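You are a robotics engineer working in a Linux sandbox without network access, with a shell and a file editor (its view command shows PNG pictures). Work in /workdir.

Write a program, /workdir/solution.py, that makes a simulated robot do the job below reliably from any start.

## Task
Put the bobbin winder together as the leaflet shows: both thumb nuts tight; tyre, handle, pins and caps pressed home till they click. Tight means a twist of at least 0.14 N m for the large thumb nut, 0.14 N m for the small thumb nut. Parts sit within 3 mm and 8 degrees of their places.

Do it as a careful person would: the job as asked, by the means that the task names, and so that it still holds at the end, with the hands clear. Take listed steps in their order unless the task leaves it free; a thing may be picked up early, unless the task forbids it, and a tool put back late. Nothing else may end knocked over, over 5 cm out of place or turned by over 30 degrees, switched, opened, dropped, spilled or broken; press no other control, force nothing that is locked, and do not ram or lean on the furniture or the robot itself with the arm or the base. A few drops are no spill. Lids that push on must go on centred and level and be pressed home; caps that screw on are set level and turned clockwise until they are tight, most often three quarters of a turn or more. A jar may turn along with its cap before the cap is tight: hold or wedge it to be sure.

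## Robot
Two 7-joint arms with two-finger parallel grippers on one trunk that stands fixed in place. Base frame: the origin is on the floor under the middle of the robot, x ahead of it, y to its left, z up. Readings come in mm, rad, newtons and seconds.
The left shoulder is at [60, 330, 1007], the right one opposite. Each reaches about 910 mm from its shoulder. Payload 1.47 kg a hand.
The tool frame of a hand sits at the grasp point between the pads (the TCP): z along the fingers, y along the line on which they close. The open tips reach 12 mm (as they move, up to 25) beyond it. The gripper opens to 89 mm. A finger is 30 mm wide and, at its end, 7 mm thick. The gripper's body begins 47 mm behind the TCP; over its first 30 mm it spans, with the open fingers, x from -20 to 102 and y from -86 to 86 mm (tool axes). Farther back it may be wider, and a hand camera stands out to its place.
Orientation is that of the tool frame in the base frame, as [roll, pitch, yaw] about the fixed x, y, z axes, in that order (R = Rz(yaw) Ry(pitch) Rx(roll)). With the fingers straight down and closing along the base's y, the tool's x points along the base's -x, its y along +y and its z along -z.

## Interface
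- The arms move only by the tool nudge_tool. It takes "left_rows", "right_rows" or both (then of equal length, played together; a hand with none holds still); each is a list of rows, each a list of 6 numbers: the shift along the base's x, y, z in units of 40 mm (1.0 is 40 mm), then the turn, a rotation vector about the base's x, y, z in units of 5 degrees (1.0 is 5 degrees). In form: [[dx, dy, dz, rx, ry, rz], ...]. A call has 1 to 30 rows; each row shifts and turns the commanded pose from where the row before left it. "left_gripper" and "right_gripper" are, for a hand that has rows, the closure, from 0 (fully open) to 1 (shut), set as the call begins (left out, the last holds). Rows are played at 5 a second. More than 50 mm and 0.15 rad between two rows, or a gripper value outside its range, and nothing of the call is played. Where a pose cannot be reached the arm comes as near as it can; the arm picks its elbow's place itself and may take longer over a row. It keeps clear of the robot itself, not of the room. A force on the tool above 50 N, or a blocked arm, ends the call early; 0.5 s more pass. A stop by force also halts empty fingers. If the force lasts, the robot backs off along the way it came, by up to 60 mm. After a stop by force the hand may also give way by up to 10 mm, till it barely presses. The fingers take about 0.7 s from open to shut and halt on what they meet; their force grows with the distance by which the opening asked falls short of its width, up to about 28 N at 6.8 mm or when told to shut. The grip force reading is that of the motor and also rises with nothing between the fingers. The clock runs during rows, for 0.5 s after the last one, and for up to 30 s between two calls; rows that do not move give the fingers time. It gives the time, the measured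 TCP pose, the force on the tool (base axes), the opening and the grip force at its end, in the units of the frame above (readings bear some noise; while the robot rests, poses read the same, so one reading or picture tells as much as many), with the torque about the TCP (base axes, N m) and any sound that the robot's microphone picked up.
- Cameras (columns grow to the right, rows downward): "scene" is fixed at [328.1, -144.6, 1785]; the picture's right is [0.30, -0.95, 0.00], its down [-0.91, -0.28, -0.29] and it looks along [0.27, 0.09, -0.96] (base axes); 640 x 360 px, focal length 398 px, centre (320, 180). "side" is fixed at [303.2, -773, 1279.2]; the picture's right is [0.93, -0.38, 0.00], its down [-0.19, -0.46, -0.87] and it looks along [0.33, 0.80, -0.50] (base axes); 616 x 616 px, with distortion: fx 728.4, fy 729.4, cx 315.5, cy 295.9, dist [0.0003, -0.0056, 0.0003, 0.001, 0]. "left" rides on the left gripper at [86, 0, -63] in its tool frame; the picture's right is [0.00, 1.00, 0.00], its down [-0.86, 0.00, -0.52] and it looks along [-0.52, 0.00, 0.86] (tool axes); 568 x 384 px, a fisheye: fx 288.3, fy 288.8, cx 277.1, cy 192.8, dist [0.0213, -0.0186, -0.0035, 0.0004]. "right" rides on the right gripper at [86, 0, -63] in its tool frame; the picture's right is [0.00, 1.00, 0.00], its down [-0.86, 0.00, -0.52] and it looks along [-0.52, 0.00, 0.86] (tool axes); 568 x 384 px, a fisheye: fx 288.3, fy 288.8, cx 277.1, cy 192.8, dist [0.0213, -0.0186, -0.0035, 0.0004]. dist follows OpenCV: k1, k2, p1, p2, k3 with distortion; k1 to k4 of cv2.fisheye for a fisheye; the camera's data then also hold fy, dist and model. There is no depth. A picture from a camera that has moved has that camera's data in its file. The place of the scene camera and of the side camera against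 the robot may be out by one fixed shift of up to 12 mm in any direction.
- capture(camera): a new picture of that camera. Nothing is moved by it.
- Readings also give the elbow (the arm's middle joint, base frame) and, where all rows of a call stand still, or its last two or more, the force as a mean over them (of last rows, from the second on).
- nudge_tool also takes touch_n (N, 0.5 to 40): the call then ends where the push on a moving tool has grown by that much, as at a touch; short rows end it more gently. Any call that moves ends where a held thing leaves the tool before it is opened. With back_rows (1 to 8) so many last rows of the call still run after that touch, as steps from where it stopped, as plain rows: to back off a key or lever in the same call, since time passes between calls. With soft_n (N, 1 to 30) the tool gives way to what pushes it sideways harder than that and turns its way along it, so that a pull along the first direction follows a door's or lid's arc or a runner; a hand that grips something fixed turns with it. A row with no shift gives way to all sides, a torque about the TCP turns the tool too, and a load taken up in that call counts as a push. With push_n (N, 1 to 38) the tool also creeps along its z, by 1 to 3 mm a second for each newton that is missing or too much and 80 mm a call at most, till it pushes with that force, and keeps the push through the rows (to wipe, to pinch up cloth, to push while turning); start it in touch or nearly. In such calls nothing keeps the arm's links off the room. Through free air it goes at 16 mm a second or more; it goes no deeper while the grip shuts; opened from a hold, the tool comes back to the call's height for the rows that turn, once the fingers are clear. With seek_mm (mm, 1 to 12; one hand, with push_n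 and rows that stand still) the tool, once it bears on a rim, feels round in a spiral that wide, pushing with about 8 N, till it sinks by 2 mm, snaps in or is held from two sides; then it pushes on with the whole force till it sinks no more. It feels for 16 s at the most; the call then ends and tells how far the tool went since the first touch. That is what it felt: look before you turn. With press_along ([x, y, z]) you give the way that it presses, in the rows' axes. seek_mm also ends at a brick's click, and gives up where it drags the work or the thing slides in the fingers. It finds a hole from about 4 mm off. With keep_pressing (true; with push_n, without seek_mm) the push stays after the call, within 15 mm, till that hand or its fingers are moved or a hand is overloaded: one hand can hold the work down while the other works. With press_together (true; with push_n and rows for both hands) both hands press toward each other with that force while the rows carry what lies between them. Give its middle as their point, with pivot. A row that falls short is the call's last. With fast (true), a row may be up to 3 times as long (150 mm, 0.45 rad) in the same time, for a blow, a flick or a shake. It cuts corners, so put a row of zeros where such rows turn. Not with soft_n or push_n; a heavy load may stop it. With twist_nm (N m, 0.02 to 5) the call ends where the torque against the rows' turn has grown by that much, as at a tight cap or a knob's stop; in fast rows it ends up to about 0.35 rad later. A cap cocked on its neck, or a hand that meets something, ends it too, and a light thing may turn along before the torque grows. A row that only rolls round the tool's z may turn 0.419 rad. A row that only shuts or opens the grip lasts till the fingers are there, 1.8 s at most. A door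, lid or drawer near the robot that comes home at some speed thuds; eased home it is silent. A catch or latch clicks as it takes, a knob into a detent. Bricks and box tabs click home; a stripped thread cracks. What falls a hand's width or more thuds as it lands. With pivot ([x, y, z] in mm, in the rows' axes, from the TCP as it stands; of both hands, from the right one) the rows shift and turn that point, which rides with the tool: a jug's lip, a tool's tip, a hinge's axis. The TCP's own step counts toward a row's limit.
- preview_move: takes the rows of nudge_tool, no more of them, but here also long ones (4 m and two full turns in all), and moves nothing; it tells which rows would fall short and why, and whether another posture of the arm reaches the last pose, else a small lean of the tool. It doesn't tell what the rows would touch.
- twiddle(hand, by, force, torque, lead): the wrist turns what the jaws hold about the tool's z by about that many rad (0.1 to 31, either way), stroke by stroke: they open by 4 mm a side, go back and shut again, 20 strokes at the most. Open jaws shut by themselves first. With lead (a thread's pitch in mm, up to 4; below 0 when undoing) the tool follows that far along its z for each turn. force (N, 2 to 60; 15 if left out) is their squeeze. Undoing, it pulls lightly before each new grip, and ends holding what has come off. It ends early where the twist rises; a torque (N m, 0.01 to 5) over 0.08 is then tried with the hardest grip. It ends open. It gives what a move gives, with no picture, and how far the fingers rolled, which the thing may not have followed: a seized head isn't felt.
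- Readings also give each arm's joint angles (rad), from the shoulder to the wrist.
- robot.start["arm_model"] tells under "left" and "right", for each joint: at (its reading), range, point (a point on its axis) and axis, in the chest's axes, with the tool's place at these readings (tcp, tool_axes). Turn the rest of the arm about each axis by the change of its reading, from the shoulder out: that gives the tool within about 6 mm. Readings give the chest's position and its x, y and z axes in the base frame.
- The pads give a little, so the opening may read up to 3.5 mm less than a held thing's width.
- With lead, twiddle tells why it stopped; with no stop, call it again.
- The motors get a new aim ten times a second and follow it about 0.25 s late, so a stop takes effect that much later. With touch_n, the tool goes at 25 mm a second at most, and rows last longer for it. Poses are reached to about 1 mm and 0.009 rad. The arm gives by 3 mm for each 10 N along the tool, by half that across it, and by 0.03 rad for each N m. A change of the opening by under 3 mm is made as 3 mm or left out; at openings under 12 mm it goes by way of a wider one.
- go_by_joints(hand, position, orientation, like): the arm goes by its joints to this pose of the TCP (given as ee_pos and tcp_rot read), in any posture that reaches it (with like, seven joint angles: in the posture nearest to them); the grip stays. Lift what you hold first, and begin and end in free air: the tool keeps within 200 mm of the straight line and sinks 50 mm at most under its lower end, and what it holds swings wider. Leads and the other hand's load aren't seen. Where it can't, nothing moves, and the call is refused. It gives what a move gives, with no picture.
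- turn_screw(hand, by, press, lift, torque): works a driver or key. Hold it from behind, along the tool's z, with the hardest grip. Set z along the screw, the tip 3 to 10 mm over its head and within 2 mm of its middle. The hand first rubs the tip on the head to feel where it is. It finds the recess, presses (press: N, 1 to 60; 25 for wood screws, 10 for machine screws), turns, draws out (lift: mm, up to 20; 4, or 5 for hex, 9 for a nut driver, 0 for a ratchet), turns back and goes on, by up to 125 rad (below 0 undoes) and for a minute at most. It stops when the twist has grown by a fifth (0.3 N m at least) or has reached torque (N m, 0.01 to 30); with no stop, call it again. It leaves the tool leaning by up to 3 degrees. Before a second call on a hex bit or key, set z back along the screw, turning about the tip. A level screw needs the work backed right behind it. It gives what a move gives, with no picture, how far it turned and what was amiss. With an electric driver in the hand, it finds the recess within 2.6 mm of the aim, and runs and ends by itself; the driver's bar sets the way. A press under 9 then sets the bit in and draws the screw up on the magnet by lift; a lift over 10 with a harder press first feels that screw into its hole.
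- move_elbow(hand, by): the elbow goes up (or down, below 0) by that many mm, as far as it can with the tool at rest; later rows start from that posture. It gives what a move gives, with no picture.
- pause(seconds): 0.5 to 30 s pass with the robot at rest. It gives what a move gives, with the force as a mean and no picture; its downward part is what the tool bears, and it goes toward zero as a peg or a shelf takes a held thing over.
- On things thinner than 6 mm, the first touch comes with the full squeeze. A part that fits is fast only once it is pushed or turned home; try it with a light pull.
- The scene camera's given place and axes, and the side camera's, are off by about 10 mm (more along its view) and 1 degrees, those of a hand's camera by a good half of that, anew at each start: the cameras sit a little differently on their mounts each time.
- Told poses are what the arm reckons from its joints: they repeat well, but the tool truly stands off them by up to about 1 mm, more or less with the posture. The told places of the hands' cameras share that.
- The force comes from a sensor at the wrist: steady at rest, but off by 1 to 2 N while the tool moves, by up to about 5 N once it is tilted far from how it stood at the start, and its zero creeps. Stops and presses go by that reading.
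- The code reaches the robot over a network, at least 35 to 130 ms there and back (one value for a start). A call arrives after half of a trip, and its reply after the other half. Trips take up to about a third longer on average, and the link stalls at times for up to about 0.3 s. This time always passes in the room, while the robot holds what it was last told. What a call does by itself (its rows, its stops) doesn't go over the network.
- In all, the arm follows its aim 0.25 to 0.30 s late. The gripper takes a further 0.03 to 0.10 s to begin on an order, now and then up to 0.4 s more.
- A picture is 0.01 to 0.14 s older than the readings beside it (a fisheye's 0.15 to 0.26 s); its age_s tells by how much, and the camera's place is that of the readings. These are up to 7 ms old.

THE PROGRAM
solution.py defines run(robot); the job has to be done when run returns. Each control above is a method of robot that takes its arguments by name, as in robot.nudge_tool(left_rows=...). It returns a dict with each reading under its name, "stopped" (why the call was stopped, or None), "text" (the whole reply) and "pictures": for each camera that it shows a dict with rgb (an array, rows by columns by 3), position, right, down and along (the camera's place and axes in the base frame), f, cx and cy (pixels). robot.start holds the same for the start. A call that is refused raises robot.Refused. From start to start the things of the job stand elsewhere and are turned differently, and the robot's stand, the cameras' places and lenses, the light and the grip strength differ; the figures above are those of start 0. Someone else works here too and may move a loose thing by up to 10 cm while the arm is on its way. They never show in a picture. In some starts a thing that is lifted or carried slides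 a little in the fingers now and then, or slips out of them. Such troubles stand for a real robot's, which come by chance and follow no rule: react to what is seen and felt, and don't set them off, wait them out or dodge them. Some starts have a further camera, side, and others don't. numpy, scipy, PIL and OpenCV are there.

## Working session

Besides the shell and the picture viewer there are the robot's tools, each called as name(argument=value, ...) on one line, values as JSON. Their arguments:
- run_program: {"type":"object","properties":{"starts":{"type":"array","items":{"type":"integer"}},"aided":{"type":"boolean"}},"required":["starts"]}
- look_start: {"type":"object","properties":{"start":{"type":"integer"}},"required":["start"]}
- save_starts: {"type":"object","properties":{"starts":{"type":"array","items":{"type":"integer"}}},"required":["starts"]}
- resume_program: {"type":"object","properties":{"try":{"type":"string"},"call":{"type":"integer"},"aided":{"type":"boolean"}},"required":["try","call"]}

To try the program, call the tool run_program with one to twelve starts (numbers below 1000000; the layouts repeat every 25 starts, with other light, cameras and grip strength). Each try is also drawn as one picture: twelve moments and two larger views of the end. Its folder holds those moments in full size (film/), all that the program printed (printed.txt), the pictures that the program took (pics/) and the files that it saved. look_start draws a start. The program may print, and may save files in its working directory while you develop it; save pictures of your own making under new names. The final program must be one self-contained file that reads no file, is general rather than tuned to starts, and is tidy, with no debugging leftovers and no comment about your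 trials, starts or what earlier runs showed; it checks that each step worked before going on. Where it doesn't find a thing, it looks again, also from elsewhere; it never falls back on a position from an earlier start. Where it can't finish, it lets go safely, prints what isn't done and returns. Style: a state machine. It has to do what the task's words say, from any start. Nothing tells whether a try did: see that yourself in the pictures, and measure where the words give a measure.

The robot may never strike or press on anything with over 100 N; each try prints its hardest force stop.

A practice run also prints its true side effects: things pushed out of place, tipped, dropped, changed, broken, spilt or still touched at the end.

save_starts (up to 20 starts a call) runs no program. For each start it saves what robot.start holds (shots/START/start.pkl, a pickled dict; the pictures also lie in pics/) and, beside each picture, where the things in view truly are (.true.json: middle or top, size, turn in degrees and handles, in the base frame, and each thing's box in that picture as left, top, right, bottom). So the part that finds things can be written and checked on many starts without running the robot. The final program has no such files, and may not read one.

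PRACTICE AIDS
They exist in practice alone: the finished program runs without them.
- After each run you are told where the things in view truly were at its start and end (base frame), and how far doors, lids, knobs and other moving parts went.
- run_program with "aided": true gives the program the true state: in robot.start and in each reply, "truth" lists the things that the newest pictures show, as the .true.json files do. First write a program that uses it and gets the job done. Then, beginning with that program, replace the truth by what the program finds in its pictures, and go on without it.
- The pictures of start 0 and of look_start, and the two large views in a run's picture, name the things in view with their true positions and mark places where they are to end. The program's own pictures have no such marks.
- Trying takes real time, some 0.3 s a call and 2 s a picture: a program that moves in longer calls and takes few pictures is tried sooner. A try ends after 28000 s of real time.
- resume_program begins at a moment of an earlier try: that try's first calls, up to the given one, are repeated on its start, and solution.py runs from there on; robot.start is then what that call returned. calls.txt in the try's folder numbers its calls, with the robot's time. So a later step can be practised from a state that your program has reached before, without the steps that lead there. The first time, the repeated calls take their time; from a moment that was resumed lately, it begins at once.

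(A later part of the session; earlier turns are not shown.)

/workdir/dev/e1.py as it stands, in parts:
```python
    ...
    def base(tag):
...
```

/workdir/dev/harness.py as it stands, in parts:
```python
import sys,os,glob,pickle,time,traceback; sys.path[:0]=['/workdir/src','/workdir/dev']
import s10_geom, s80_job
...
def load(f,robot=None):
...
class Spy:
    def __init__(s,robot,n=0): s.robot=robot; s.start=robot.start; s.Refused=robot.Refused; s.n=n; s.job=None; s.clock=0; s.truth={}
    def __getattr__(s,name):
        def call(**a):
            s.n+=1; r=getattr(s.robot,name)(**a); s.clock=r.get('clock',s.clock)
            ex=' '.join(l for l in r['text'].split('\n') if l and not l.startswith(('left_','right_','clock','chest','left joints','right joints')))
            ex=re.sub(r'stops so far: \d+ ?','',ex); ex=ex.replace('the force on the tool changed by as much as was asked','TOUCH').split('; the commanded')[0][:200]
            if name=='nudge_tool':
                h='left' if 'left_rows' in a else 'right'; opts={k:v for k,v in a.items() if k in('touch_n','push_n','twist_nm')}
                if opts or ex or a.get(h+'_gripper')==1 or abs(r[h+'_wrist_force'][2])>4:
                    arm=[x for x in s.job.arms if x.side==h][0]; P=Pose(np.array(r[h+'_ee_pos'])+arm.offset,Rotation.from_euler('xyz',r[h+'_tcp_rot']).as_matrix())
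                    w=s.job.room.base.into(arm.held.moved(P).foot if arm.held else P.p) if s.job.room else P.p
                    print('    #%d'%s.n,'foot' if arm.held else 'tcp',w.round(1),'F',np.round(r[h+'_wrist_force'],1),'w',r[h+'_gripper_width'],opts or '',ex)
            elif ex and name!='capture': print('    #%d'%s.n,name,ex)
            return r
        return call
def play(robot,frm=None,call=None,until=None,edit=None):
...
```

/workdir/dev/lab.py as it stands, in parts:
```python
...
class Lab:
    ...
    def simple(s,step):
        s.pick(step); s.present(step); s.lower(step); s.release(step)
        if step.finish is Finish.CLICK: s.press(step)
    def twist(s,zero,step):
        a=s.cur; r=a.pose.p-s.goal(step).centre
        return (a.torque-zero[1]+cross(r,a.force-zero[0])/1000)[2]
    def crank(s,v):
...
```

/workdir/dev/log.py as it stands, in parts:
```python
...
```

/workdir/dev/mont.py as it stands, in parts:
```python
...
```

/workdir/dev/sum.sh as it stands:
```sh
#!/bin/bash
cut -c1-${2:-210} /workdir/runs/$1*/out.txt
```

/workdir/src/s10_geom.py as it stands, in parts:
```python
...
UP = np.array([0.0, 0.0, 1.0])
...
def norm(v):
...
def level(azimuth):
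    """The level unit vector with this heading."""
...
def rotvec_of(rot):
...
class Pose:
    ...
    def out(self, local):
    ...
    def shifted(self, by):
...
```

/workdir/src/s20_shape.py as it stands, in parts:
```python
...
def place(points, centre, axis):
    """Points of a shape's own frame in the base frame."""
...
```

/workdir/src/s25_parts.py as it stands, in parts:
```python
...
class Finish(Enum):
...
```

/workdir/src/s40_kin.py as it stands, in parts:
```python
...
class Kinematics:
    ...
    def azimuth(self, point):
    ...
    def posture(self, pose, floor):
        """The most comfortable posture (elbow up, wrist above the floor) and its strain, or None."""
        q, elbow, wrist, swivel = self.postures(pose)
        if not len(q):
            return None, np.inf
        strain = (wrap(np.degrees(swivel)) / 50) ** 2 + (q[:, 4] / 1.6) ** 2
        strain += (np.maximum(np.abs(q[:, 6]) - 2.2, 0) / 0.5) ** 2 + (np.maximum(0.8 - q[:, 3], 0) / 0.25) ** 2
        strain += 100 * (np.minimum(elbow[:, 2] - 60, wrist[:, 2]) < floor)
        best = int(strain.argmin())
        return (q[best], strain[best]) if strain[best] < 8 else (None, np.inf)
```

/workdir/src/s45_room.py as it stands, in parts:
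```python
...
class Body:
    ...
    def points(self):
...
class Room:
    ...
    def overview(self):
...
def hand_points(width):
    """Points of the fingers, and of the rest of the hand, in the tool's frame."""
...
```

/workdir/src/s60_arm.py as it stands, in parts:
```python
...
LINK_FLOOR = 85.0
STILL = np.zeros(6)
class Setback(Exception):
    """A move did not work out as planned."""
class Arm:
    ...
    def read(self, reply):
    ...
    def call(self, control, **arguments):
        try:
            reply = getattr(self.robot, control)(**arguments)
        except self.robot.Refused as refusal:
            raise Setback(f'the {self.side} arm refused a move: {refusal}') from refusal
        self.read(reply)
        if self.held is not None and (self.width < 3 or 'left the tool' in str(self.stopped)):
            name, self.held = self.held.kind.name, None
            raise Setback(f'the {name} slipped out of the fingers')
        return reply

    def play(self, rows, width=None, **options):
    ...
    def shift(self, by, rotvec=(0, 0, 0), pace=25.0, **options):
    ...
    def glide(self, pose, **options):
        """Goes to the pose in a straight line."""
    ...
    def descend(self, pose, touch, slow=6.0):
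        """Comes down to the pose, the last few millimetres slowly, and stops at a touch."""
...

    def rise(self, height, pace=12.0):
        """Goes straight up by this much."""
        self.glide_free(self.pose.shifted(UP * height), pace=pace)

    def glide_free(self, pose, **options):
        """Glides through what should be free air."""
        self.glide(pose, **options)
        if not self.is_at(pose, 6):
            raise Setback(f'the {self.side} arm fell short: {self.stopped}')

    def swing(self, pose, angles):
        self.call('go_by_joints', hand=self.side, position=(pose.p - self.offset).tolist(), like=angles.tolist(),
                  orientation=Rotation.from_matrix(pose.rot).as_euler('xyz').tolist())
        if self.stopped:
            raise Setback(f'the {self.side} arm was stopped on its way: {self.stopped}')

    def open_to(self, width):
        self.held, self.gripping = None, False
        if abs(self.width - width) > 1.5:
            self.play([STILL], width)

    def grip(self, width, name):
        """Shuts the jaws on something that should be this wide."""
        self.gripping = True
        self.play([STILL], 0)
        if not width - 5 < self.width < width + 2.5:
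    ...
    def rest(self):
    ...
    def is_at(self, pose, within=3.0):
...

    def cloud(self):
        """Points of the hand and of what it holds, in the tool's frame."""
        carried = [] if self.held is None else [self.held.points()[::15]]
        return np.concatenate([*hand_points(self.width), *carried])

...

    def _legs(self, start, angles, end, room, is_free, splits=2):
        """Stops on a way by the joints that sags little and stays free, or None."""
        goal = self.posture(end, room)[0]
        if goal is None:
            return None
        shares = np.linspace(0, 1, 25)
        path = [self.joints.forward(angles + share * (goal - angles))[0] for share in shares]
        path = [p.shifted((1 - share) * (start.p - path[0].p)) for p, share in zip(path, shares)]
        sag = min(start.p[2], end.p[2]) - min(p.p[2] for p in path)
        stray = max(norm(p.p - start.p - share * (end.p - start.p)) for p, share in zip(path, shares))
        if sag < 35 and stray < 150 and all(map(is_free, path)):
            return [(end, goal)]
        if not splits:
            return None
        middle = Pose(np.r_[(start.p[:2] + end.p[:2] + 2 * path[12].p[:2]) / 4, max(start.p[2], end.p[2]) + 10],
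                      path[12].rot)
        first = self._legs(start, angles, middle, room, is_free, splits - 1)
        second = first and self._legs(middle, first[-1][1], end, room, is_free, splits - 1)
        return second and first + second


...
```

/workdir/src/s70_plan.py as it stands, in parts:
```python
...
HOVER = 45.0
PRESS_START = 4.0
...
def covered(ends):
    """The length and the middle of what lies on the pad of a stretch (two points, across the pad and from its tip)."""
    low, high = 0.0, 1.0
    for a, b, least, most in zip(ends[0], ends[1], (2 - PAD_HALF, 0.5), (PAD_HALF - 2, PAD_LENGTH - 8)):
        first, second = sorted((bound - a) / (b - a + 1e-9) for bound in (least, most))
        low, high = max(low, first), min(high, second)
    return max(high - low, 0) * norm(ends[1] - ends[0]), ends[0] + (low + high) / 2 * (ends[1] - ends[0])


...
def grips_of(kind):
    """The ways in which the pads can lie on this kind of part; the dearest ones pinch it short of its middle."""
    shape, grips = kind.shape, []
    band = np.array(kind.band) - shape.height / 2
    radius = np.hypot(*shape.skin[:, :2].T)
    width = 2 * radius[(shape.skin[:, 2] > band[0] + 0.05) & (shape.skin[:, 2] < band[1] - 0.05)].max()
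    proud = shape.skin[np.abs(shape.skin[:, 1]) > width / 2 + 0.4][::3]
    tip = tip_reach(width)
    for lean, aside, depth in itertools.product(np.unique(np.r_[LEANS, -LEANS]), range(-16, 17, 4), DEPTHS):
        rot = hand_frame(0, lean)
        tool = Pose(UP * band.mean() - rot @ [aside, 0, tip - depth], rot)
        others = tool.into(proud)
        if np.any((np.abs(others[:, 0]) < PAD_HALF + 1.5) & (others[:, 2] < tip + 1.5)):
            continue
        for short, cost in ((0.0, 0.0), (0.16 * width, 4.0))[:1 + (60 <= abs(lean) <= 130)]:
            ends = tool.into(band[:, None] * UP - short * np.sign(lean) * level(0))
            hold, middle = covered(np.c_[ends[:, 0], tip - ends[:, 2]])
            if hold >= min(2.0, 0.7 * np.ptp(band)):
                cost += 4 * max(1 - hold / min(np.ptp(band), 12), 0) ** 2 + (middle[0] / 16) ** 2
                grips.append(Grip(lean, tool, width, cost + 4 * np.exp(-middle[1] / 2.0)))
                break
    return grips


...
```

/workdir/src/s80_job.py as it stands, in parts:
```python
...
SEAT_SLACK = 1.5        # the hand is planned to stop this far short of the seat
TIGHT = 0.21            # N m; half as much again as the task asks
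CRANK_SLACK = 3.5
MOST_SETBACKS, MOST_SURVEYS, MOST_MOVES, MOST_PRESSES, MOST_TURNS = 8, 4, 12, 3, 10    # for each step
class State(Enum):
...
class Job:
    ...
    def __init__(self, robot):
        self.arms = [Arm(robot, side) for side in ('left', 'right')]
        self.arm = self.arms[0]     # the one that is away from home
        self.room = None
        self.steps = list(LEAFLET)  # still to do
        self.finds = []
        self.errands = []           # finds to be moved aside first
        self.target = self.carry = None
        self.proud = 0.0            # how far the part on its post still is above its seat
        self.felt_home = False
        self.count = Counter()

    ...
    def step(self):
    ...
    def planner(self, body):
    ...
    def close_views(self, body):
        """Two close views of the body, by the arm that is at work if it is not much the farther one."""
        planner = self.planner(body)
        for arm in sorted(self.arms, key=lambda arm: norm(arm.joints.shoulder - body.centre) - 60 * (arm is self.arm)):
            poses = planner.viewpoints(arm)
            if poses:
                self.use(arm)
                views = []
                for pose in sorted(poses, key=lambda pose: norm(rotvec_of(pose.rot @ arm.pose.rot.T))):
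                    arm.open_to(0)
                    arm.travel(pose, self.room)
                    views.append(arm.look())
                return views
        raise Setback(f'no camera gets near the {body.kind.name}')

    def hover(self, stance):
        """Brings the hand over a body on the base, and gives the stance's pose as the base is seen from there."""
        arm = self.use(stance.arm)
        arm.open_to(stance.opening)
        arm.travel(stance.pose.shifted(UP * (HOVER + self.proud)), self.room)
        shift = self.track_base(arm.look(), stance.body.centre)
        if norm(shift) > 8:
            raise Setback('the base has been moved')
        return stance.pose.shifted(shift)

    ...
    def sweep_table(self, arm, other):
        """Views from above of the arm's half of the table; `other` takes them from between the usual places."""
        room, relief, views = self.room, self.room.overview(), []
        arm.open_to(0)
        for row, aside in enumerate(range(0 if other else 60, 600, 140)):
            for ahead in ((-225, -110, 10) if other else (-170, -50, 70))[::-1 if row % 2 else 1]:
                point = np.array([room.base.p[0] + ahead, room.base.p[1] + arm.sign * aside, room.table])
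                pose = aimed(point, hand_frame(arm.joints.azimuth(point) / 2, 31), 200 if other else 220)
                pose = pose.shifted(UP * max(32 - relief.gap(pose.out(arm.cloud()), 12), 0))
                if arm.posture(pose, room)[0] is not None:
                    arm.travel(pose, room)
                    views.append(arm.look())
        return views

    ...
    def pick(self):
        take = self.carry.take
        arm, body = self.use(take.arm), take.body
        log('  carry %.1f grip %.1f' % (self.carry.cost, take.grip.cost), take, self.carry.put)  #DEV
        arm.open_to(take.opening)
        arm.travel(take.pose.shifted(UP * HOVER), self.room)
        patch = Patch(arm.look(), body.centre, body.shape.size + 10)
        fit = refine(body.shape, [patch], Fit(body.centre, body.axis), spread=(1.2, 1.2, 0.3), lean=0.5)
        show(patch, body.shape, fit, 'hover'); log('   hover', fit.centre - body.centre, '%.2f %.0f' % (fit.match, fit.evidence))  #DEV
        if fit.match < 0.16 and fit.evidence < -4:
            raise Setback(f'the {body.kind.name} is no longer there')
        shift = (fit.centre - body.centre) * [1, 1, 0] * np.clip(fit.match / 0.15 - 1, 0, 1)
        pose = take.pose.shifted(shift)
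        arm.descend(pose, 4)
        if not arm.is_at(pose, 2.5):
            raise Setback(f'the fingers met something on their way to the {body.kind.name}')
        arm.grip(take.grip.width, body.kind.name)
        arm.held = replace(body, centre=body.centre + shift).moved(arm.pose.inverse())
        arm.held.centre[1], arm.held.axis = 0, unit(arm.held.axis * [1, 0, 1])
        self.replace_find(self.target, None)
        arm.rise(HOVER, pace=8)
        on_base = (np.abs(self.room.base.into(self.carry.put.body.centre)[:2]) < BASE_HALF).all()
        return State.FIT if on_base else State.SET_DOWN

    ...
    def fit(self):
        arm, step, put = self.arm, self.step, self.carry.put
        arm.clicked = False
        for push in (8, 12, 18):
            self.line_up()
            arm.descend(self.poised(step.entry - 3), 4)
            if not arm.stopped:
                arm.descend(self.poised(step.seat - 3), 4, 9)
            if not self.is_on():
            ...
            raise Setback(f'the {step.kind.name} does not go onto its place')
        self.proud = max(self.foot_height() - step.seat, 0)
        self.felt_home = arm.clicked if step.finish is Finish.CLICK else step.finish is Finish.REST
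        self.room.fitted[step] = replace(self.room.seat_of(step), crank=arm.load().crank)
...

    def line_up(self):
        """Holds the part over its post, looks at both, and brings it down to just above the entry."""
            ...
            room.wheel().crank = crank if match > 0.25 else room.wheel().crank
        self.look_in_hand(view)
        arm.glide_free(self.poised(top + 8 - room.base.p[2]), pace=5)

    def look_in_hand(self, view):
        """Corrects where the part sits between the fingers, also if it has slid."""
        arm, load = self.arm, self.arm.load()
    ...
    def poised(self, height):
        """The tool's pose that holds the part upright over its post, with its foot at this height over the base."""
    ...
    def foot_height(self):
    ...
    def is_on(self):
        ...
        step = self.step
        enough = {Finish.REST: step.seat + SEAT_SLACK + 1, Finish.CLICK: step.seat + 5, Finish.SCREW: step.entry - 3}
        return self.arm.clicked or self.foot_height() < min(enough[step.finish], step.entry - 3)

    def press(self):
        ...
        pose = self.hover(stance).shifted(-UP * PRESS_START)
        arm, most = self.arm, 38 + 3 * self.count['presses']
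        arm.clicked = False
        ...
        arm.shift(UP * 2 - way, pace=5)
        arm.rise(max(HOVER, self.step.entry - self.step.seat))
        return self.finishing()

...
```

```bash
cd /workdir && python - <<'E'
s=open('src/s60_arm.py').read()
old=s[s.index("    def glide_free"):s.index("    def open_to")]
new='''    def glide_free(self, pose, **options):
        """Glides through what should be free air."""
        for _ in range(2):
            self.glide(pose, **options)
            if self.is_at(pose, 5) or self.stopped:
                break
        if not self.is_at(pose, 6):
            raise Setback(f'the {self.side} arm fell short: {self.stopped}')

    def swing(self, pose, angles):
        """Goes to the pose by the joints, and tells whether the robot found a way."""
        try:
            self.call('go_by_joints', hand=self.side, position=(pose.p - self.offset).tolist(), like=angles.tolist(),
                      orientation=Rotation.from_matrix(pose.rot).as_euler('xyz').tolist())
        except self.robot.Refused:
            return False
        if self.stopped:
            raise Setback(f'the {self.side} arm was stopped on its way: {self.stopped}')
        return True

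'''
s=s.replace(old,new)
s=s.replace('''        try:
            reply = getattr(self.robot, control)(**arguments)
        except self.robot.Refused as refusal:
            raise Setback(f'the {self.side} arm refused a move: {refusal}') from refusal
        self.read(reply)
''','''        reply = getattr(self.robot, control)(**arguments)
        self.read(reply)
''')
s=s.replace('''            raise Setback(f'the {name} slipped out of the fingers')
        return reply
''','''            raise Setback(f'the {name} slipped out of the fingers')
''').replace('''        reply = getattr(self.robot, control)(**arguments)
        self.read(reply)
''','''        self.read(getattr(self.robot, control)(**arguments))
''')
old=s[s.index("    def cloud"):s.index("    def _legs")]
new='''    def cloud(self, width=None):
        """Points of the hand and of what it holds, in the tool's frame; also those at this other opening."""
        carried = [] if self.held is None else [self.held.points()[::15]]
        return np.concatenate([*hand_points(self.width), *carried, *([] if width is None else hand_points(width))])

    def posture(self, pose, room):
        return self.joints.posture(pose, room.table + LINK_FLOOR)

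    def travel(self, pose, room, width=None):
        """Goes to a pose in free air: straight up if need be, across by the joints, and straight down.

        The jaws are set to the width once they are clear of everything.
        """
        relief, cloud = room.overview(), self.cloud(width)

        def gap(place):
            return relief.gap(place.out(cloud), 12)

        for lift in (0, 25, 50, 80, 120):
            start, end = (place.shifted(UP * (lift + max(30 - gap(place), 0))) for place in (self.pose, pose))
            if self._legs(start, self.angles, end, room, gap):
                self.climb(start, room)
                if gap(self.pose) > 5:
                    if width is not None:
                        self.open_to(width)
                    legs = self._legs(self.pose, self.angles, end, room, gap, forced=lift > 0)
                    if legs and all(self.is_at(stop, 1.5) or self.swing(stop, angles) for stop, angles in legs):
                        break
        else:
            raise Setback(f'the {self.side} arm finds no free way')
        if not self.is_at(pose, 1.5):
            self.glide_free(pose)

    def climb(self, pose, room):
        """Goes up to the pose; by the joints if the straight way ends at a joint's stop."""
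        if not self.is_at(pose):
            self.glide(pose)
        angles = self.posture(pose, room)[0]
        if not self.is_at(pose, 8) and angles is not None and np.abs(angles - self.angles).max() < 0.8:
            self.swing(pose, angles)

'''
s=s.replace(old,new)
s=s.replace('''    def _legs(self, start, angles, end, room, is_free, splits=2):
        """Stops on a way by the joints that sags little and stays free, or None."""''','''    def _legs(self, start, angles, end, room, gap, splits=2, forced=False):
        """Stops on a way by the joints that sags little and stays free, or None; `forced` asks for a stop on the way."""''')
s=s.replace("if sag < 35 and stray < 150 and all(map(is_free, path)):","if not forced and sag < 35 and stray < 150 and min(map(gap, path)) > min(20, gap(start) - 1):")
s=s.replace("room, is_free, splits - 1","room, gap, splits - 1")
open('src/s60_arm.py','w').write(s)

s=open('src/s80_job.py').read()
s=s.replace('''                    arm.open_to(0)
                    arm.travel(pose, self.room)
''','''                    arm.travel(pose, self.room, 0)
''')
s=s.replace('''        arm.open_to(stance.opening)
        arm.travel(stance.pose.shifted(UP * (HOVER + self.proud)), self.room)
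''','''        arm.travel(stance.pose.shifted(UP * (HOVER + self.proud)), self.room, stance.opening)
''')
s=s.replace('''        arm.open_to(take.opening)
        arm.travel(take.pose.shifted(UP * HOVER), self.room)
''','''        arm.travel(take.pose.shifted(UP * HOVER), self.room, take.opening)
''')
s=s.replace('''        arm.open_to(0)
        for row, aside''','''        for row, aside''').replace('''relief.gap(pose.out(arm.cloud()), 12), 0))
                if arm.posture(pose, room)[0] is not None:
                    arm.travel(pose, room)
''','''relief.gap(pose.out(arm.cloud(0)), 12), 0))
                if arm.posture(pose, room)[0] is not None:
                    arm.travel(pose, room, 0)
''')
s=s.replace('''        enough = {Finish.REST: step.seat + SEAT_SLACK + 1, Finish.CLICK: step.seat + 5, Finish.SCREW: step.entry - 3}
        return self.arm.clicked or self.foot_height() < min(enough[step.finish], step.entry - 3)''','''        enough = step.entry if step.finish is Finish.SCREW else step.seat + 7
        return self.arm.clicked or self.foot_height() < min(enough, step.entry - 3)''')
open('src/s80_job.py','w').write(s)
s=open('dev/harness.py').read()
s=s.replace("s.n+=1; r=getattr(s.robot,name)(**a);","""r=s.do(name,a); s.n+=1;""").replace("    def __getattr__(s,name):","""    def do(s,name,a):
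        try: return getattr(s.robot,name)(**a)
        except s.Refused as e: print('    REFUSED',name,e); raise
    def __getattr__(s,name):""")
s=s.replace("abs(r[h+'_wrist_force'][2])>4","abs(r[h+'_wrist_force'][2])>4.5")
open('dev/harness.py','w').write(s)
E
ls runs/018_start4/ck | sed -n '60,90p' | tr '\n' ' '; grep -n "#71[5-9]" runs/018_start4/out.txt | cut -c1-150; python -c "
import pickle;s=pickle.load(open('shots/4/start.pkl','rb'));print(s['arm_model']['left']['range'])"
cat > solution.py <<'E'
import sys; sys.path.insert(0,'/workdir/dev')
from harness import *
def edit(job,state):
    def press():
        body=job.room.fitted[job.step]; st=job.planner(body).press(); print(st)
        pose=job.hover(st).shifted(-UP*PRESS_START); arm=job.arm
        arm.rest(); arm.descend(pose.shifted(-UP*3),4,job.proud+8)
        for f in (20,28,34,38):
            arm.play([STILL]*3,push_n=f,press_along=[0,0,-1],soft_n=1.5); print(arm.pose.p-pose.p)
            if arm.clicked: break
        arm.rise(45); raise SystemExit
    job.press=press
def run(robot): play(robot,(18,4),959,edit=edit)
E
```

```text
0933_VERIFY.pkl 0941_INSPECT.pkl 0948_PLAN.pkl 0959_FIT.pkl 0981_RECOVER.pkl 0983_PRESS.pkl 1001_PRESS.pkl 1019_PRESS.pkl 1036_VERIFY.pkl 1049_SURVEY.pkl 1061_RECOVER.pkl 1063_INSPECT.pkl 1161_INSPECT.pkl 1171_PLAN.pkl 1182_FIT.pkl 1184_RECOVER.pkl 1193_INSPECT.pkl 1200_PLAN.pkl 1209_FIT.pkl 1222_RECOVER.pkl 1225_VERIFY.pkl 1232_RECOVER.pkl 1234_INSPECT.pkl 1244_PLAN.pkl 1254_FIT.pkl 1265_VERIFY.pkl 1266_RECOVER.pkl 1271_VERIFY.pkl 1282_SURVEY.pkl 1360_INSPECT.pkl 1371_PLAN.pkl 325:    #715 tcp [-137.9  189.9   30.6] F [ 0.1  0.4 -0.2] w 34.0 {'touch_n': 6} 
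326:    #716 tcp [-137.   190.9   23.4] F [ 0.3  0.4 -0.5] w 34.0 {'touch_n': 4} 
327:    #717 tcp [-137.   190.9   23.5] F [ 0.2  0.4 -0.2] w 24.8  
328:FIT #718 tension disc t=1042 cpu=68
[[-3.05433, 3.05433], [-2.02458, 2.05949], [-3.05433, 3.05433], [-0.05236, 3.15905], [-3.05433, 3.05433], [-1.65806, 3.10669], [-3.05433, 3.05433]]
```

resume_program(try="runs/018_start4", call=959)

```text
start 4: the program crashed; ended at 1432 s after 0 calls; force stops 0; side effects: winder pin is still touched; picture: runs/019_start4/film.png
truly, at the start (base frame, mm): brass spacer middle [698.0, -404.0, 753.0], turned -134.0 degrees; brass spacer middle [525.0, -239.0, 745.0], turned 9.0 degrees; bobbin spindle middle [564.0, -132.0, 761.0], turned -35.0 degrees; brass bobbin middle [584.0, -469.0, 746.0], turned -96.0 degrees; drive wheel middle [803.0, -390.0, 761.0], turned 39.0 degrees; tension disc middle [602.0, 180.0, 758.0], turned -90.0 degrees; tension disc middle [602.0, 240.0, 758.0], turned -90.0 degrees; tension spring middle [532.0, 229.0, 746.0], turned 179.0 degrees; felt pad middle [677.0, 195.0, 758.0], turned -90.0 degrees; cotton spool middle [772.0, 265.0, 769.0], turned -90.0 degrees; rubber tyre middle [559.0, -389.0, 749.0], turned 59.0 degrees; bobbin cap middle [672.0, -260.0, 755.0], turned -90.0 degrees; large thumb nut middle [619.0, -261.0, 755.0], turned 143.0 degrees; crank handle middle [697.0, -202.0, 757.0], turned 128.0 degrees; small thumb nut middle [722.0, 190.0, 754.0], turned -62.0 degrees; spool pin middle [624.0, 457.0, 748.0], turned 9.0 degrees
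truly, at the end (base frame, mm): brass spacer middle [737.0, -70.0, 761.0], turned 160.0 degrees; brass spacer middle [736.0, -9.0, 761.0], turned 32.0 degrees; bobbin spindle middle [736.0, -9.0, 787.0], turned -26.0 degrees; brass bobbin middle [584.0, -469.0, 746.0], turned -96.0 degrees; drive wheel middle [736.0, -69.0, 779.0], turned -88.0 degrees; tension disc middle [704.0, 48.0, 773.0], turned -117.0 degrees; tension disc middle [704.0, 48.0, 768.0], turned -115.0 degrees; tension spring middle [705.0, 48.0, 782.0], turned 149.0 degrees; felt pad middle [677.0, 195.0, 758.0], turned -90.0 degrees; cotton spool middle [772.0, 265.0, 769.0], turned -90.0 degrees; rubber tyre middle [736.0, -9.0, 773.0], turned 123.0 degrees; bobbin cap middle [672.0, -260.0, 755.0], turned -90.0 degrees; large thumb nut middle [737.0, -70.0, 798.0], turned -32.0 degrees; crank handle middle [738.0, -102.0, 796.0], turned 92.0 degrees; small thumb nut middle [704.0, 48.0, 794.0], turned -78.0 degrees; spool pin middle [623.0, 457.0, 793.0], turned 9.0 degrees
Traceback (most recent call last):
  File "solution.py", line 13, in run
    def run(robot): play(robot,(18,4),959,edit=edit)
                    ~~~~^^^^^^^^^^^^^^^^^^^^^^^^^^^^
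  File "/workdir/dev/harness.py", line 82, in play
    try: job.run(state)
         ~~~~~~~^^^^^^^
  File "/workdir/src/s80_job.py", line 49, in run
    HOOKS.get('state', lambda *a: 0)(self, state)  #DEV
    ~~~~~~~~~~~~~~~~~~~~~~~~~~~~~~~~^^^^^^^^^^^^^
  File "/workdir/dev/harness.py", line 62, in state_
    if not glob.glob('ck/%04d_*'%spy.n): dump((job,state),'ck/%04d_%s.pkl'%(spy.n,state.name))
                                         ~~~~^^^^^^^^^^^^^^^^^^^^^^^^^^^^^^^^^^^^^^^^^^^^^^^^^
  File "/workdir/dev/harness.py", line 20, in dump
    def dump(o,f): Pk(open(f,'wb')).dump(o)
                   ~~~~~~~~~~~~~~~~~~~~~^^^
AttributeError: Can't get local object 'edit.<locals>.press'
```

```bash
cd /workdir && sed -i 's/    job.press=press/    Job.press=lambda s:press()/' solution.py && python - <<'E'
s=open('src/s70_plan.py').read()
s=s.replace("(2 - PAD_HALF, 0.5), (PAD_HALF - 2, PAD_LENGTH - 8)","(3 - PAD_HALF, 0.5), (PAD_HALF - 3, PAD_LENGTH - 8)")
s=s.replace("** 2 + (middle[0] / 16) ** 2\n","** 2 + (middle[0] / 16) ** 2 + (middle[0] / 11) ** 4\n")
open('src/s70_plan.py','w').write(s)
s=open('src/s40_kin.py').read()
s=s.replace("(np.maximum(np.abs(q[:, 6]) - 2.2, 0) / 0.5) ** 2","(np.maximum(np.abs(q[:, 6]) - 2.1, 0) / 0.35) ** 2")
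open('src/s40_kin.py','w').write(s)
E
```

```text
(no output)
```

resume_program(try="runs/018_start4", call=959)

```text
start 4: the program ran to its end; ended at 1488 s after 38 calls; force stops 0; side effects: none; picture: runs/020_start4/film.png
truly, at the start (base frame, mm): brass spacer middle [698.0, -404.0, 753.0], turned -134.0 degrees; brass spacer middle [525.0, -239.0, 745.0], turned 9.0 degrees; bobbin spindle middle [564.0, -132.0, 761.0], turned -35.0 degrees; brass bobbin middle [584.0, -469.0, 746.0], turned -96.0 degrees; drive wheel middle [803.0, -390.0, 761.0], turned 39.0 degrees; tension disc middle [602.0, 180.0, 758.0], turned -90.0 degrees; tension disc middle [602.0, 240.0, 758.0], turned -90.0 degrees; tension spring middle [532.0, 229.0, 746.0], turned 179.0 degrees; felt pad middle [677.0, 195.0, 758.0], turned -90.0 degrees; cotton spool middle [772.0, 265.0, 769.0], turned -90.0 degrees; rubber tyre middle [559.0, -389.0, 749.0], turned 59.0 degrees; bobbin cap middle [672.0, -260.0, 755.0], turned -90.0 degrees; large thumb nut middle [619.0, -261.0, 755.0], turned 143.0 degrees; crank handle middle [697.0, -202.0, 757.0], turned 128.0 degrees; small thumb nut middle [722.0, 190.0, 754.0], turned -62.0 degrees; spool pin middle [624.0, 457.0, 748.0], turned 9.0 degrees
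truly, at the end (base frame, mm): brass spacer middle [737.0, -9.0, 761.0], turned 32.0 degrees; bobbin spindle middle [736.0, -9.0, 787.0], turned -26.0 degrees; brass bobbin middle [584.0, -469.0, 746.0], turned -96.0 degrees; drive wheel middle [736.0, -69.0, 779.0], turned -88.0 degrees; tension disc middle [704.0, 48.0, 773.0], turned -117.0 degrees; tension disc middle [704.0, 48.0, 768.0], turned -115.0 degrees; tension spring middle [705.0, 48.0, 782.0], turned 149.0 degrees; felt pad middle [677.0, 195.0, 758.0], turned -90.0 degrees; cotton spool middle [772.0, 265.0, 769.0], turned -90.0 degrees; rubber tyre middle [736.0, -9.0, 773.0], turned 123.0 degrees; bobbin cap middle [672.0, -260.0, 755.0], turned -90.0 degrees; large thumb nut middle [737.0, -70.0, 798.0], turned -32.0 degrees; crank handle middle [738.0, -102.0, 796.0], turned 92.0 degrees; small thumb nut middle [704.0, 48.0, 794.0], turned -78.0 degrees; spool pin middle [769.0, 81.0, 800.0], turned 90.0 degrees; spool cap middle [677.0, 265.0, 754.0], turned -90.0 degrees
```

```bash
cd /workdir && dev/sum.sh 020 260
```

```text
FIT #959 spool pin t=0 cpu=0
   base 33 [737.68 -11.86 755.95] 0.22
   held [ 0.25  0.   -0.11] 0.9 m 0.60 slid [ 0.23  0.13 -0.01] 1.3 m 0.61
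    #967 foot [30.6 92.5 15.5] F [ 0.2  0.9 -1.7] w 21.2 {'touch_n': 6} 
    #968 foot [30.  92.2 12. ] F [ 0.4  0.9 -0.6] w 21.2 {'touch_n': 4} stopped in row 7 (left hand): TOUCH
    #969 foot [33.1 99.5 11.7] F [-2.   3.1  5.8] w 21.2 {'push_n': 8} the left tool went since the first touch: [3.5, 7.9, -0.5]
   base 32 [736.91 -11.44 755.95] 0.09
   held [-0.62 -0.11  0.73] 0.3 m 0.61 slid [-0.56 -0.39  0.84] 0.9 m 0.61
    #978 foot [30.9 92.5 15. ] F [-0.2  1.  -1.7] w 21.2 {'touch_n': 6} 
    #979 foot [29.3 92.8 11. ] F [-0.2  1.3 -1.8] w 21.2 {'touch_n': 4} stopped in row 7 (left hand): TOUCH
    #980 foot [28.8 93.1  5.8] F [ 0.   1.  -1.2] w 21.2 {'push_n': 12} the left tool went since the first touch: [-0.7, 1.1, -5.9] stopped in row 3 (left hand): it sank and bears again, or is held from two sides
PRESS #982 spool pin t=1467 cpu=1
[l l20 to-3 y0 top o9 c0.3]
   base 63 [736.23 -10.25 755.95] 0.06
    #991 tcp [36.  89.4 61.6] F [ 0.2  0.7 -1.5] w 8.8 {'touch_n': 6} 
    #992 tcp [36.1 89.4 56.4] F [-0.2  0.6 -1. ] w 8.4 {'touch_n': 4} stopped in row 10 (left hand): TOUCH
    #993 tcp [37.8 89.  55.6] F [-5.3  2.8 14.1] w 8.8 {'push_n': 20} 
[ 1.71 -0.47  4.76]
    #994 tcp [38.5 88.6 54.7] F [-4.6  2.5 24. ] w 8.8 {'push_n': 28} 
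[ 2.41 -0.87  3.86]
    #995 tcp [38.6 88.5 54.5] F [-4.8  2.  31.1] w 8.8 {'push_n': 34} 
[ 2.51 -0.97  3.66]
    #996 tcp [39.3 88.7 55.3] F [ 0.4  0.4 -0.9] w 8.4 {'push_n': 38} stopped in row 3 (left hand): the arm was blocked (hand on something outside)
[ 3.21 -0.77  4.46]
END t=1488 cpu=2
```

```bash
cd /workdir && ls runs/001_start0/pics runs/002_start0/pics runs/003_start0/pics | grep png | tr '\n' ' '; ls /tmp/*.png | tr '\n' ' '; ls pics | head; cat dev/sides.py | head -30
```

```text
000_left.png 000_right.png 000_scene.png 000_side.png 003_right.png 006_right.png 008_right.png 010_right.png 012_right.png 015_right.png 017_right.png 021_right.png 023_right.png 025_right.png 000_left.png 000_right.png 000_scene.png 000_side.png 006_side.png 007_scene.png 012_left.png 014_left.png 017_left.png 019_left.png 021_left.png 023_left.png 026_left.png 028_left.png 034_right.png 037_right.png 039_right.png 043_side.png 045_side.png 048_side.png 051_side.png 052_right.png 055_side.png /tmp/a.png /tmp/b.png /tmp/c.png /tmp/leaf.png /tmp/o0.png /tmp/o1.png /tmp/o2.png /tmp/scenes0.png /tmp/scenes1.png import sys; sys.path.insert(0,'/workdir/dev')
from ex import *
from s35_base import *
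def run(robot):
    arms={h:A(robot,h) for h in ('left','right')}; sg={'left':1,'right':-1}
    park=lambda h:Pose(np.array([400,sg[h]*480,1020.]),hand_frame(sg[h]*20,0))
    for h in arms: arms[h].joint(park(h),tag=None); arms[h].grip(88,tag=None)
    L=pickle.load(open('/workdir/runs/007_start4/log.pkl','rb'))
    def view(a):
        a.pause(tag=None); o=robot.capture(camera=a.h)
        return View(o['pictures'][a.h],a.P,a.w).correct(L[a.h]['mount'])
    def aim(P,R,d,off=0):
        v=turn([0,off,0])@np.array([-.517,0,.856])
        return Pose(P-R@v*d-R@np.array([86,0,-63.]),R)
    things={t['name']+str(i):np.array(t['centre']) for i,t in enumerate(robot.start['truth'])}
    things['scap']=np.array([677,265,756.])
    b=L['left']['base']
    for n,p in dict(wpost=(0,-60,25),spost=(0,0,14),tpost=(-32,58,22),gsock=(40,40,6),ssock=(30,92,6)).items(): things[n]=b.out(np.array(p,float))
    log=[]
    for h,a in arms.items():
        for n,p in things.items():
            if (p[1]>-10)!=(h=='left'): continue
            done=[]
            az0=a.k.azimuth(p)
            for az in sorted(range(-130,131,10),key=abs):
                if any(abs(az-d)<70 for d in done): continue
                R=hand_frame(az0+az,32,180); P=aim(p,R,135,-4)
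                P.p[2]=max(P.p[2],812 if abs(p[1]+10)>200 else 835)
                blk=P.out(np.array([[111,0,-92],[0,86,-60],[0,-86,-60],[-59,0,-122],[0,0,20],[0,0,-200.]]))
                if (blk[:,0]>830+(blk[:,2]-740)*0.45).any() or a.k.posture(P,830)[0] is None: continuels: cannot access 'runs/001_start0/pics': No such file or directory
```

```bash
cd /workdir && ls runs | head -12; python dev/mont.py 2 1.3 runs/002_start0/pics/003_right.png runs/002_start0/pics/006_right.png runs/002_start0/pics/008_right.png runs/002_start0/pics/010_right.png
```

```text
002_start0
003_start0
004_start0
005_start0
006_start0
006_start1
006_start2
007_start10
007_start11
007_start3
007_start4
007_start5
```

View /tmp/leaf.png

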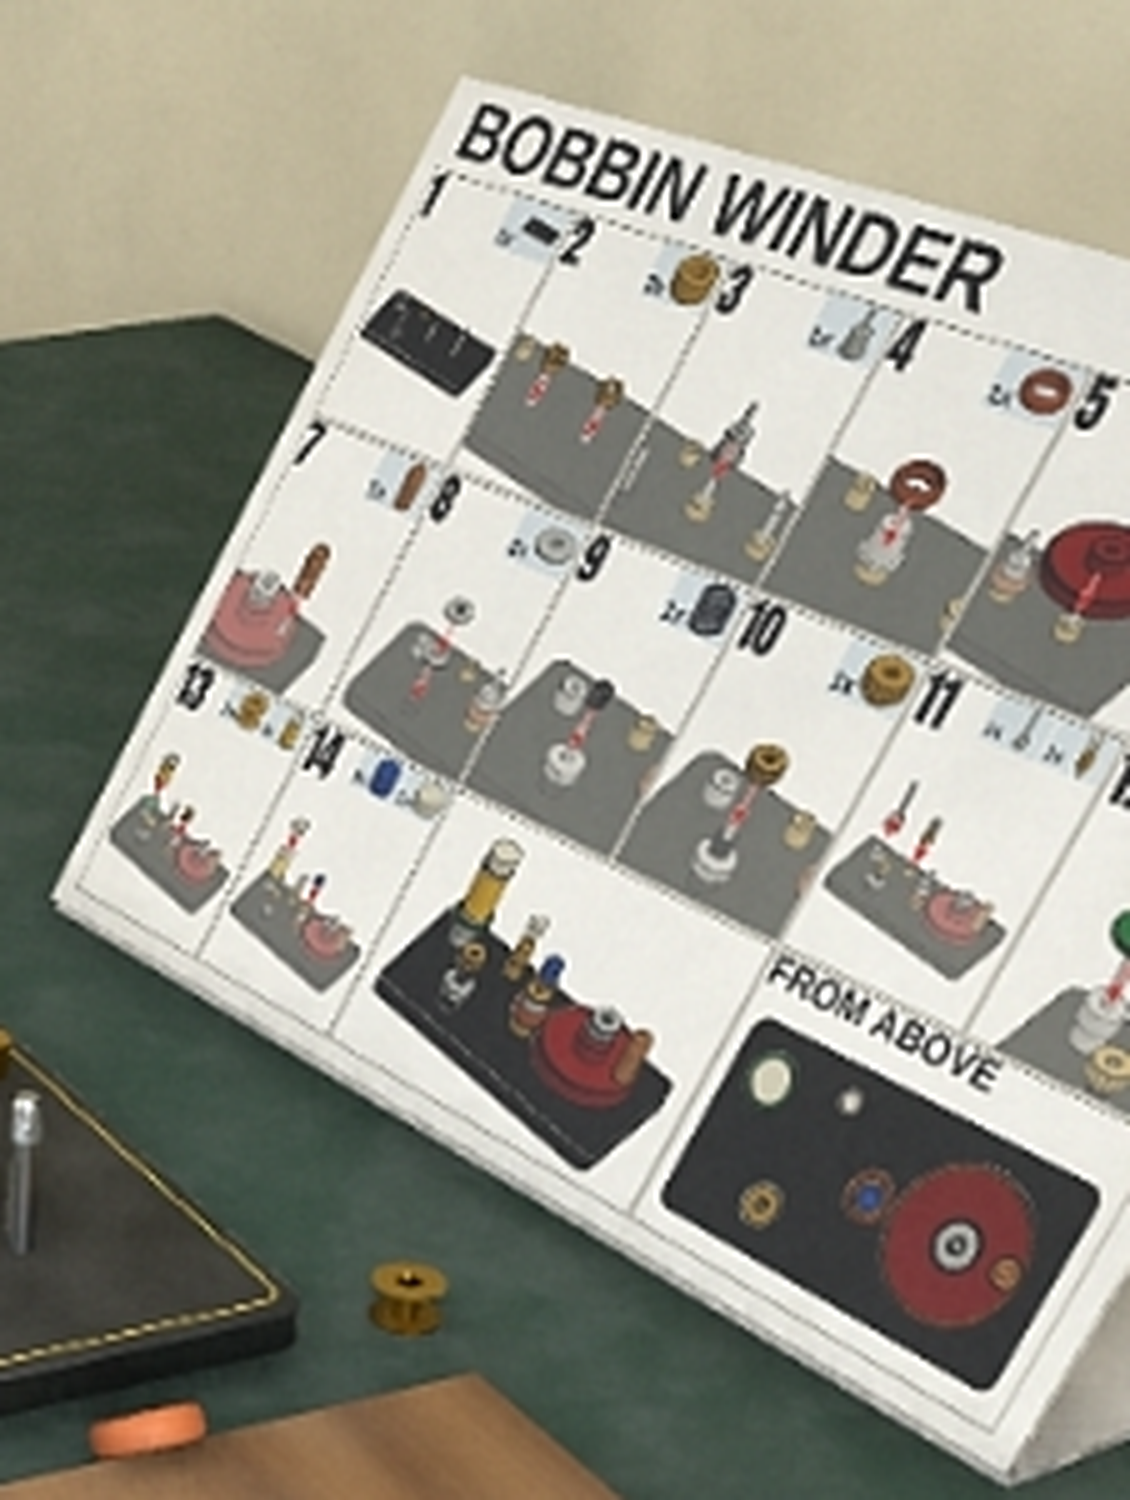

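```bash
cd /workdir && python - <<'E'
s=open('src/s60_arm.py').read()
s=s.replace('''    def rise(self, height''','''    def bear_down(self, zero, most, floor):
        """Pushes straight down till a click, this force or this height, and eases off again.

        The outstretched arm yields by about a millimetre for each newton, and outward by a third of that.
        """
        rot, way = self.pose.rot, np.zeros(6)
        inward = -level(self.joints.azimuth(self.pose.p))
        for count in range(30):
            force = self.force - zero
            if self.clicked or force[2] > most or self.pose.p[2] < floor:
                break
            down = 0 if norm(force[:2]) > 2.5 and count % 3 else min(most + 1 - force[2], 4)
            step = np.r_[0.3 * force * [1, 1, 0] + down * (0.3 * inward - UP), 0.7 * rotvec_of(rot @ self.pose.rot.T)]
            self.shift(step[:3], step[3:], pace=2.5)
            way = np.zeros(6) if self.stopped else way + step
            if self.stopped:
                return
        share = np.clip((self.force[2] - zero[2]) / max(-way[2], 1), 0, 1)
        self.shift(-share * way[:3], -share * way[3:], pace=6)

    def rise(self, height''')
open('src/s60_arm.py','w').write(s)
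s=open('src/s80_job.py').read()
old=s[s.index("        arm, most = self.arm, 38"):s.index("        arm.rise(max(HOVER, self.step.entry - self.step.seat))")]
s=s.replace(old,'''        arm = self.arm
        arm.clicked, zero = False, arm.force
        arm.descend(pose.shifted(-UP * 3), 4, self.proud + 8)
        arm.bear_down(zero, PUSH, pose.p[2] - 4)
        self.felt_home, self.proud = arm.clicked, 0.0
''')
s=s.replace("CRANK_SLACK = 3.5","PUSH = 37.0\nCRANK_SLACK = 3.5")
s=s.replace('''            self.line_up()
            arm.descend''','''            zero = self.line_up()
            arm.descend''')
s=s.replace('''        self.proud = max(self.foot_height() - step.seat, 0)
''','''        if step.finish is Finish.CLICK:
            arm.bear_down(zero, PUSH, self.poised(step.seat - 1.5).p[2])
        self.proud = max(self.foot_height() - step.seat, 0)
''')
s=s.replace('''        self.look_in_hand(view)
        arm.glide_free(self.poised(top + 8 - room.base.p[2]), pace=5)
''','''        self.look_in_hand(view)
        zero = arm.force
        arm.glide_free(self.poised(top + 8 - room.base.p[2]), pace=5)
        return zero
''')
open('src/s80_job.py','w').write(s)
E
cat > solution.py <<'E'
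import sys; sys.path.insert(0,'/workdir/dev')
from harness import *
def run(robot): play(robot,(18,4),959,until=lambda j,s:s in(State.RECOVER,State.SURVEY))
E
```

```text
(no output)
```

resume_program(try="runs/018_start4", call=959)

```text
start 4: the program ran to its end; ended at 1593 s after 115 calls; force stops 0; side effects: none; picture: runs/021_start4/film.png
truly, at the start (base frame, mm): brass spacer middle [698.0, -404.0, 753.0], turned -134.0 degrees; brass spacer middle [525.0, -239.0, 745.0], turned 9.0 degrees; bobbin spindle middle [564.0, -132.0, 761.0], turned -35.0 degrees; brass bobbin middle [584.0, -469.0, 746.0], turned -96.0 degrees; drive wheel middle [803.0, -390.0, 761.0], turned 39.0 degrees; tension disc middle [602.0, 180.0, 758.0], turned -90.0 degrees; tension disc middle [602.0, 240.0, 758.0], turned -90.0 degrees; tension spring middle [532.0, 229.0, 746.0], turned 179.0 degrees; felt pad middle [677.0, 195.0, 758.0], turned -90.0 degrees; cotton spool middle [772.0, 265.0, 769.0], turned -90.0 degrees; rubber tyre middle [559.0, -389.0, 749.0], turned 59.0 degrees; bobbin cap middle [672.0, -260.0, 755.0], turned -90.0 degrees; large thumb nut middle [619.0, -261.0, 755.0], turned 143.0 degrees; crank handle middle [697.0, -202.0, 757.0], turned 128.0 degrees; small thumb nut middle [722.0, 190.0, 754.0], turned -62.0 degrees; spool pin middle [624.0, 457.0, 748.0], turned 9.0 degrees
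truly, at the end (base frame, mm): brass spacer middle [736.0, -9.0, 761.0], turned 32.0 degrees; bobbin spindle middle [736.0, -9.0, 787.0], turned -26.0 degrees; brass bobbin middle [584.0, -469.0, 746.0], turned -96.0 degrees; drive wheel middle [736.0, -69.0, 779.0], turned -88.0 degrees; tension disc middle [704.0, 48.0, 773.0], turned -117.0 degrees; tension disc middle [704.0, 48.0, 768.0], turned -115.0 degrees; tension spring middle [705.0, 48.0, 782.0], turned 149.0 degrees; felt pad middle [677.0, 195.0, 758.0], turned -90.0 degrees; cotton spool middle [772.0, 265.0, 769.0], turned -90.0 degrees; rubber tyre middle [736.0, -9.0, 773.0], turned 123.0 degrees; bobbin cap middle [672.0, -260.0, 755.0], turned -90.0 degrees; large thumb nut middle [736.0, -70.0, 798.0], turned -32.0 degrees; crank handle middle [738.0, -102.0, 796.0], turned 92.0 degrees; small thumb nut middle [704.0, 48.0, 794.0], turned -78.0 degrees; spool pin middle [765.0, 83.0, 795.0], turned 89.0 degrees; spool cap middle [677.0, 265.0, 754.0], turned -90.0 degrees
```

```bash
cd /workdir && python dev/log.py 21 0 9999 1
```

```text
FIT #959 spool pin t=0
 base 37 [736.52 -8.58 755.95] 0.62
 held [0.27 0.01 -0.11] 0.9 m 0.62 slid [0.26 0.1 0.02] 1.5 m 0.61
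 #969 foot [29.9 91.2 8.3] F [0. 0.1 -0.2] w 21.2 t6 TOUCH
 #970 foot [30.1 91.1 5.3] F [0.3 0. -0.9] w 21.2 {'push_n': 8 the left tool went since the first touch: [0.4, 0.1, -3.0] it sank and bears again, or is held from two sid
 #973 foot [30.2 91.1 5.2] F [-0.8 0.6 7.8] w 21.2
 #974 foot [30.1 91.2 5.1] F [-1.2 0.6 11.7] w 21.2
 #975 foot [30.1 91.1 4.5] F [1.5 -0.4 14.4] w 21.2
 #976 foot [30.1 91. 1.2] F [3.4 -1. 14.2] w 21.2 heard: snap
VERIFY #979 spool pin t=1459
 base 60 [736.24 -10.1 755.95] 0.11
 on post [(0.4, 0.43, 0.82), (0.4, 0.43, 0.82), (0.5, 0.43, 0.82)]
Fitted: spool pin
INSPECT #987 thread guide t=1470
 seen thread guide [822.8 172.8 755.1] moved [0.6 2.1 0.2] tilt 90 hd 167 m 0.54 c 0.59 thread_guide:46
PLAN #998 thread guide t=1482
PICK #998 thread guide t=1482
 carry 9.1 grip 3.3 [l l50 to-1 y-0 top o22 c3.4] [l l40 to16 y0 low o22 c2.4]
 hover [0.17 0.02 -0.04] 0.53 44
FIT #1007 thread guide t=1496
 base 47 [736.4 -9.97 755.95] 0.13
 held [-0.04 -0.33 -0.13] 0.7 m 0.37 slid [0.18 -0.28 -0.14] 1.3 m 0.37
 #1018 foot [40.8 39.3 7.6] F [0.8 0.4 -1.6] w 13.6 t4 TOUCH
 #1019 foot [38.5 39.7 2.5] F [-0.8 -0.4 7.2] w 13.6 {'push_n': 8 the left tool went since the first touch: [-3.2, 0.1, -5.4]
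 #1020 foot [38.5 39.6 2.5] F [-1.4 0. 10.] w 13.6
 #1021 foot [38.2 39.5 1.6] F [1.2 -0.2 12.1] w 13.6
 #1022 foot [38.2 39.6 1.6] F [0.1 0. 15.6] w 13.6
 #1023 foot [38.1 39.6 -1.2] F [0.5 0.2 17.2] w 13.6
PRESS #1027 thread guide t=1537
 press [l l25 to0 y0 top o0 c0.5]
 base 71 [736.33 -9.94 755.95] 0.07
 #1035 tcp [45. 37.7 77.8] F [0.9 0.5 -0.5] w 0.0 t4 TOUCH
 #1037 tcp [44.4 38.3 78.] F [3.1 -0.9 5.2] w 0.0
 #1039 tcp [46.2 37.7 74.7] F [4.5 -1.5 4.9] w 0.0
PRESS #1043 thread guide t=1557
 press [l l25 to0 y0 top o0 c0.5]
 base 72 [736.32 -10.29 755.95] 0.08
 #1048 tcp [44.9 38.3 76.5] F [0.9 0.3 -0.4] w 0.0 t4 TOUCH
PRESS #1054 thread guide t=1571
 press [l l25 to0 y0 top o0 c0.5]
 base 72 [736.2 -9.97 755.95] 0.07
VERIFY #1064 thread guide t=1583
 base 72 [736.17 -10.03 755.95] 0.09
 on post [(-0.2, 0.18, 0.7), (2.4, 0.2, 0.71), (-0.2, 0.18, 0.7)]
SURVEY #1074 thread guide t=1592
END t=1592
```

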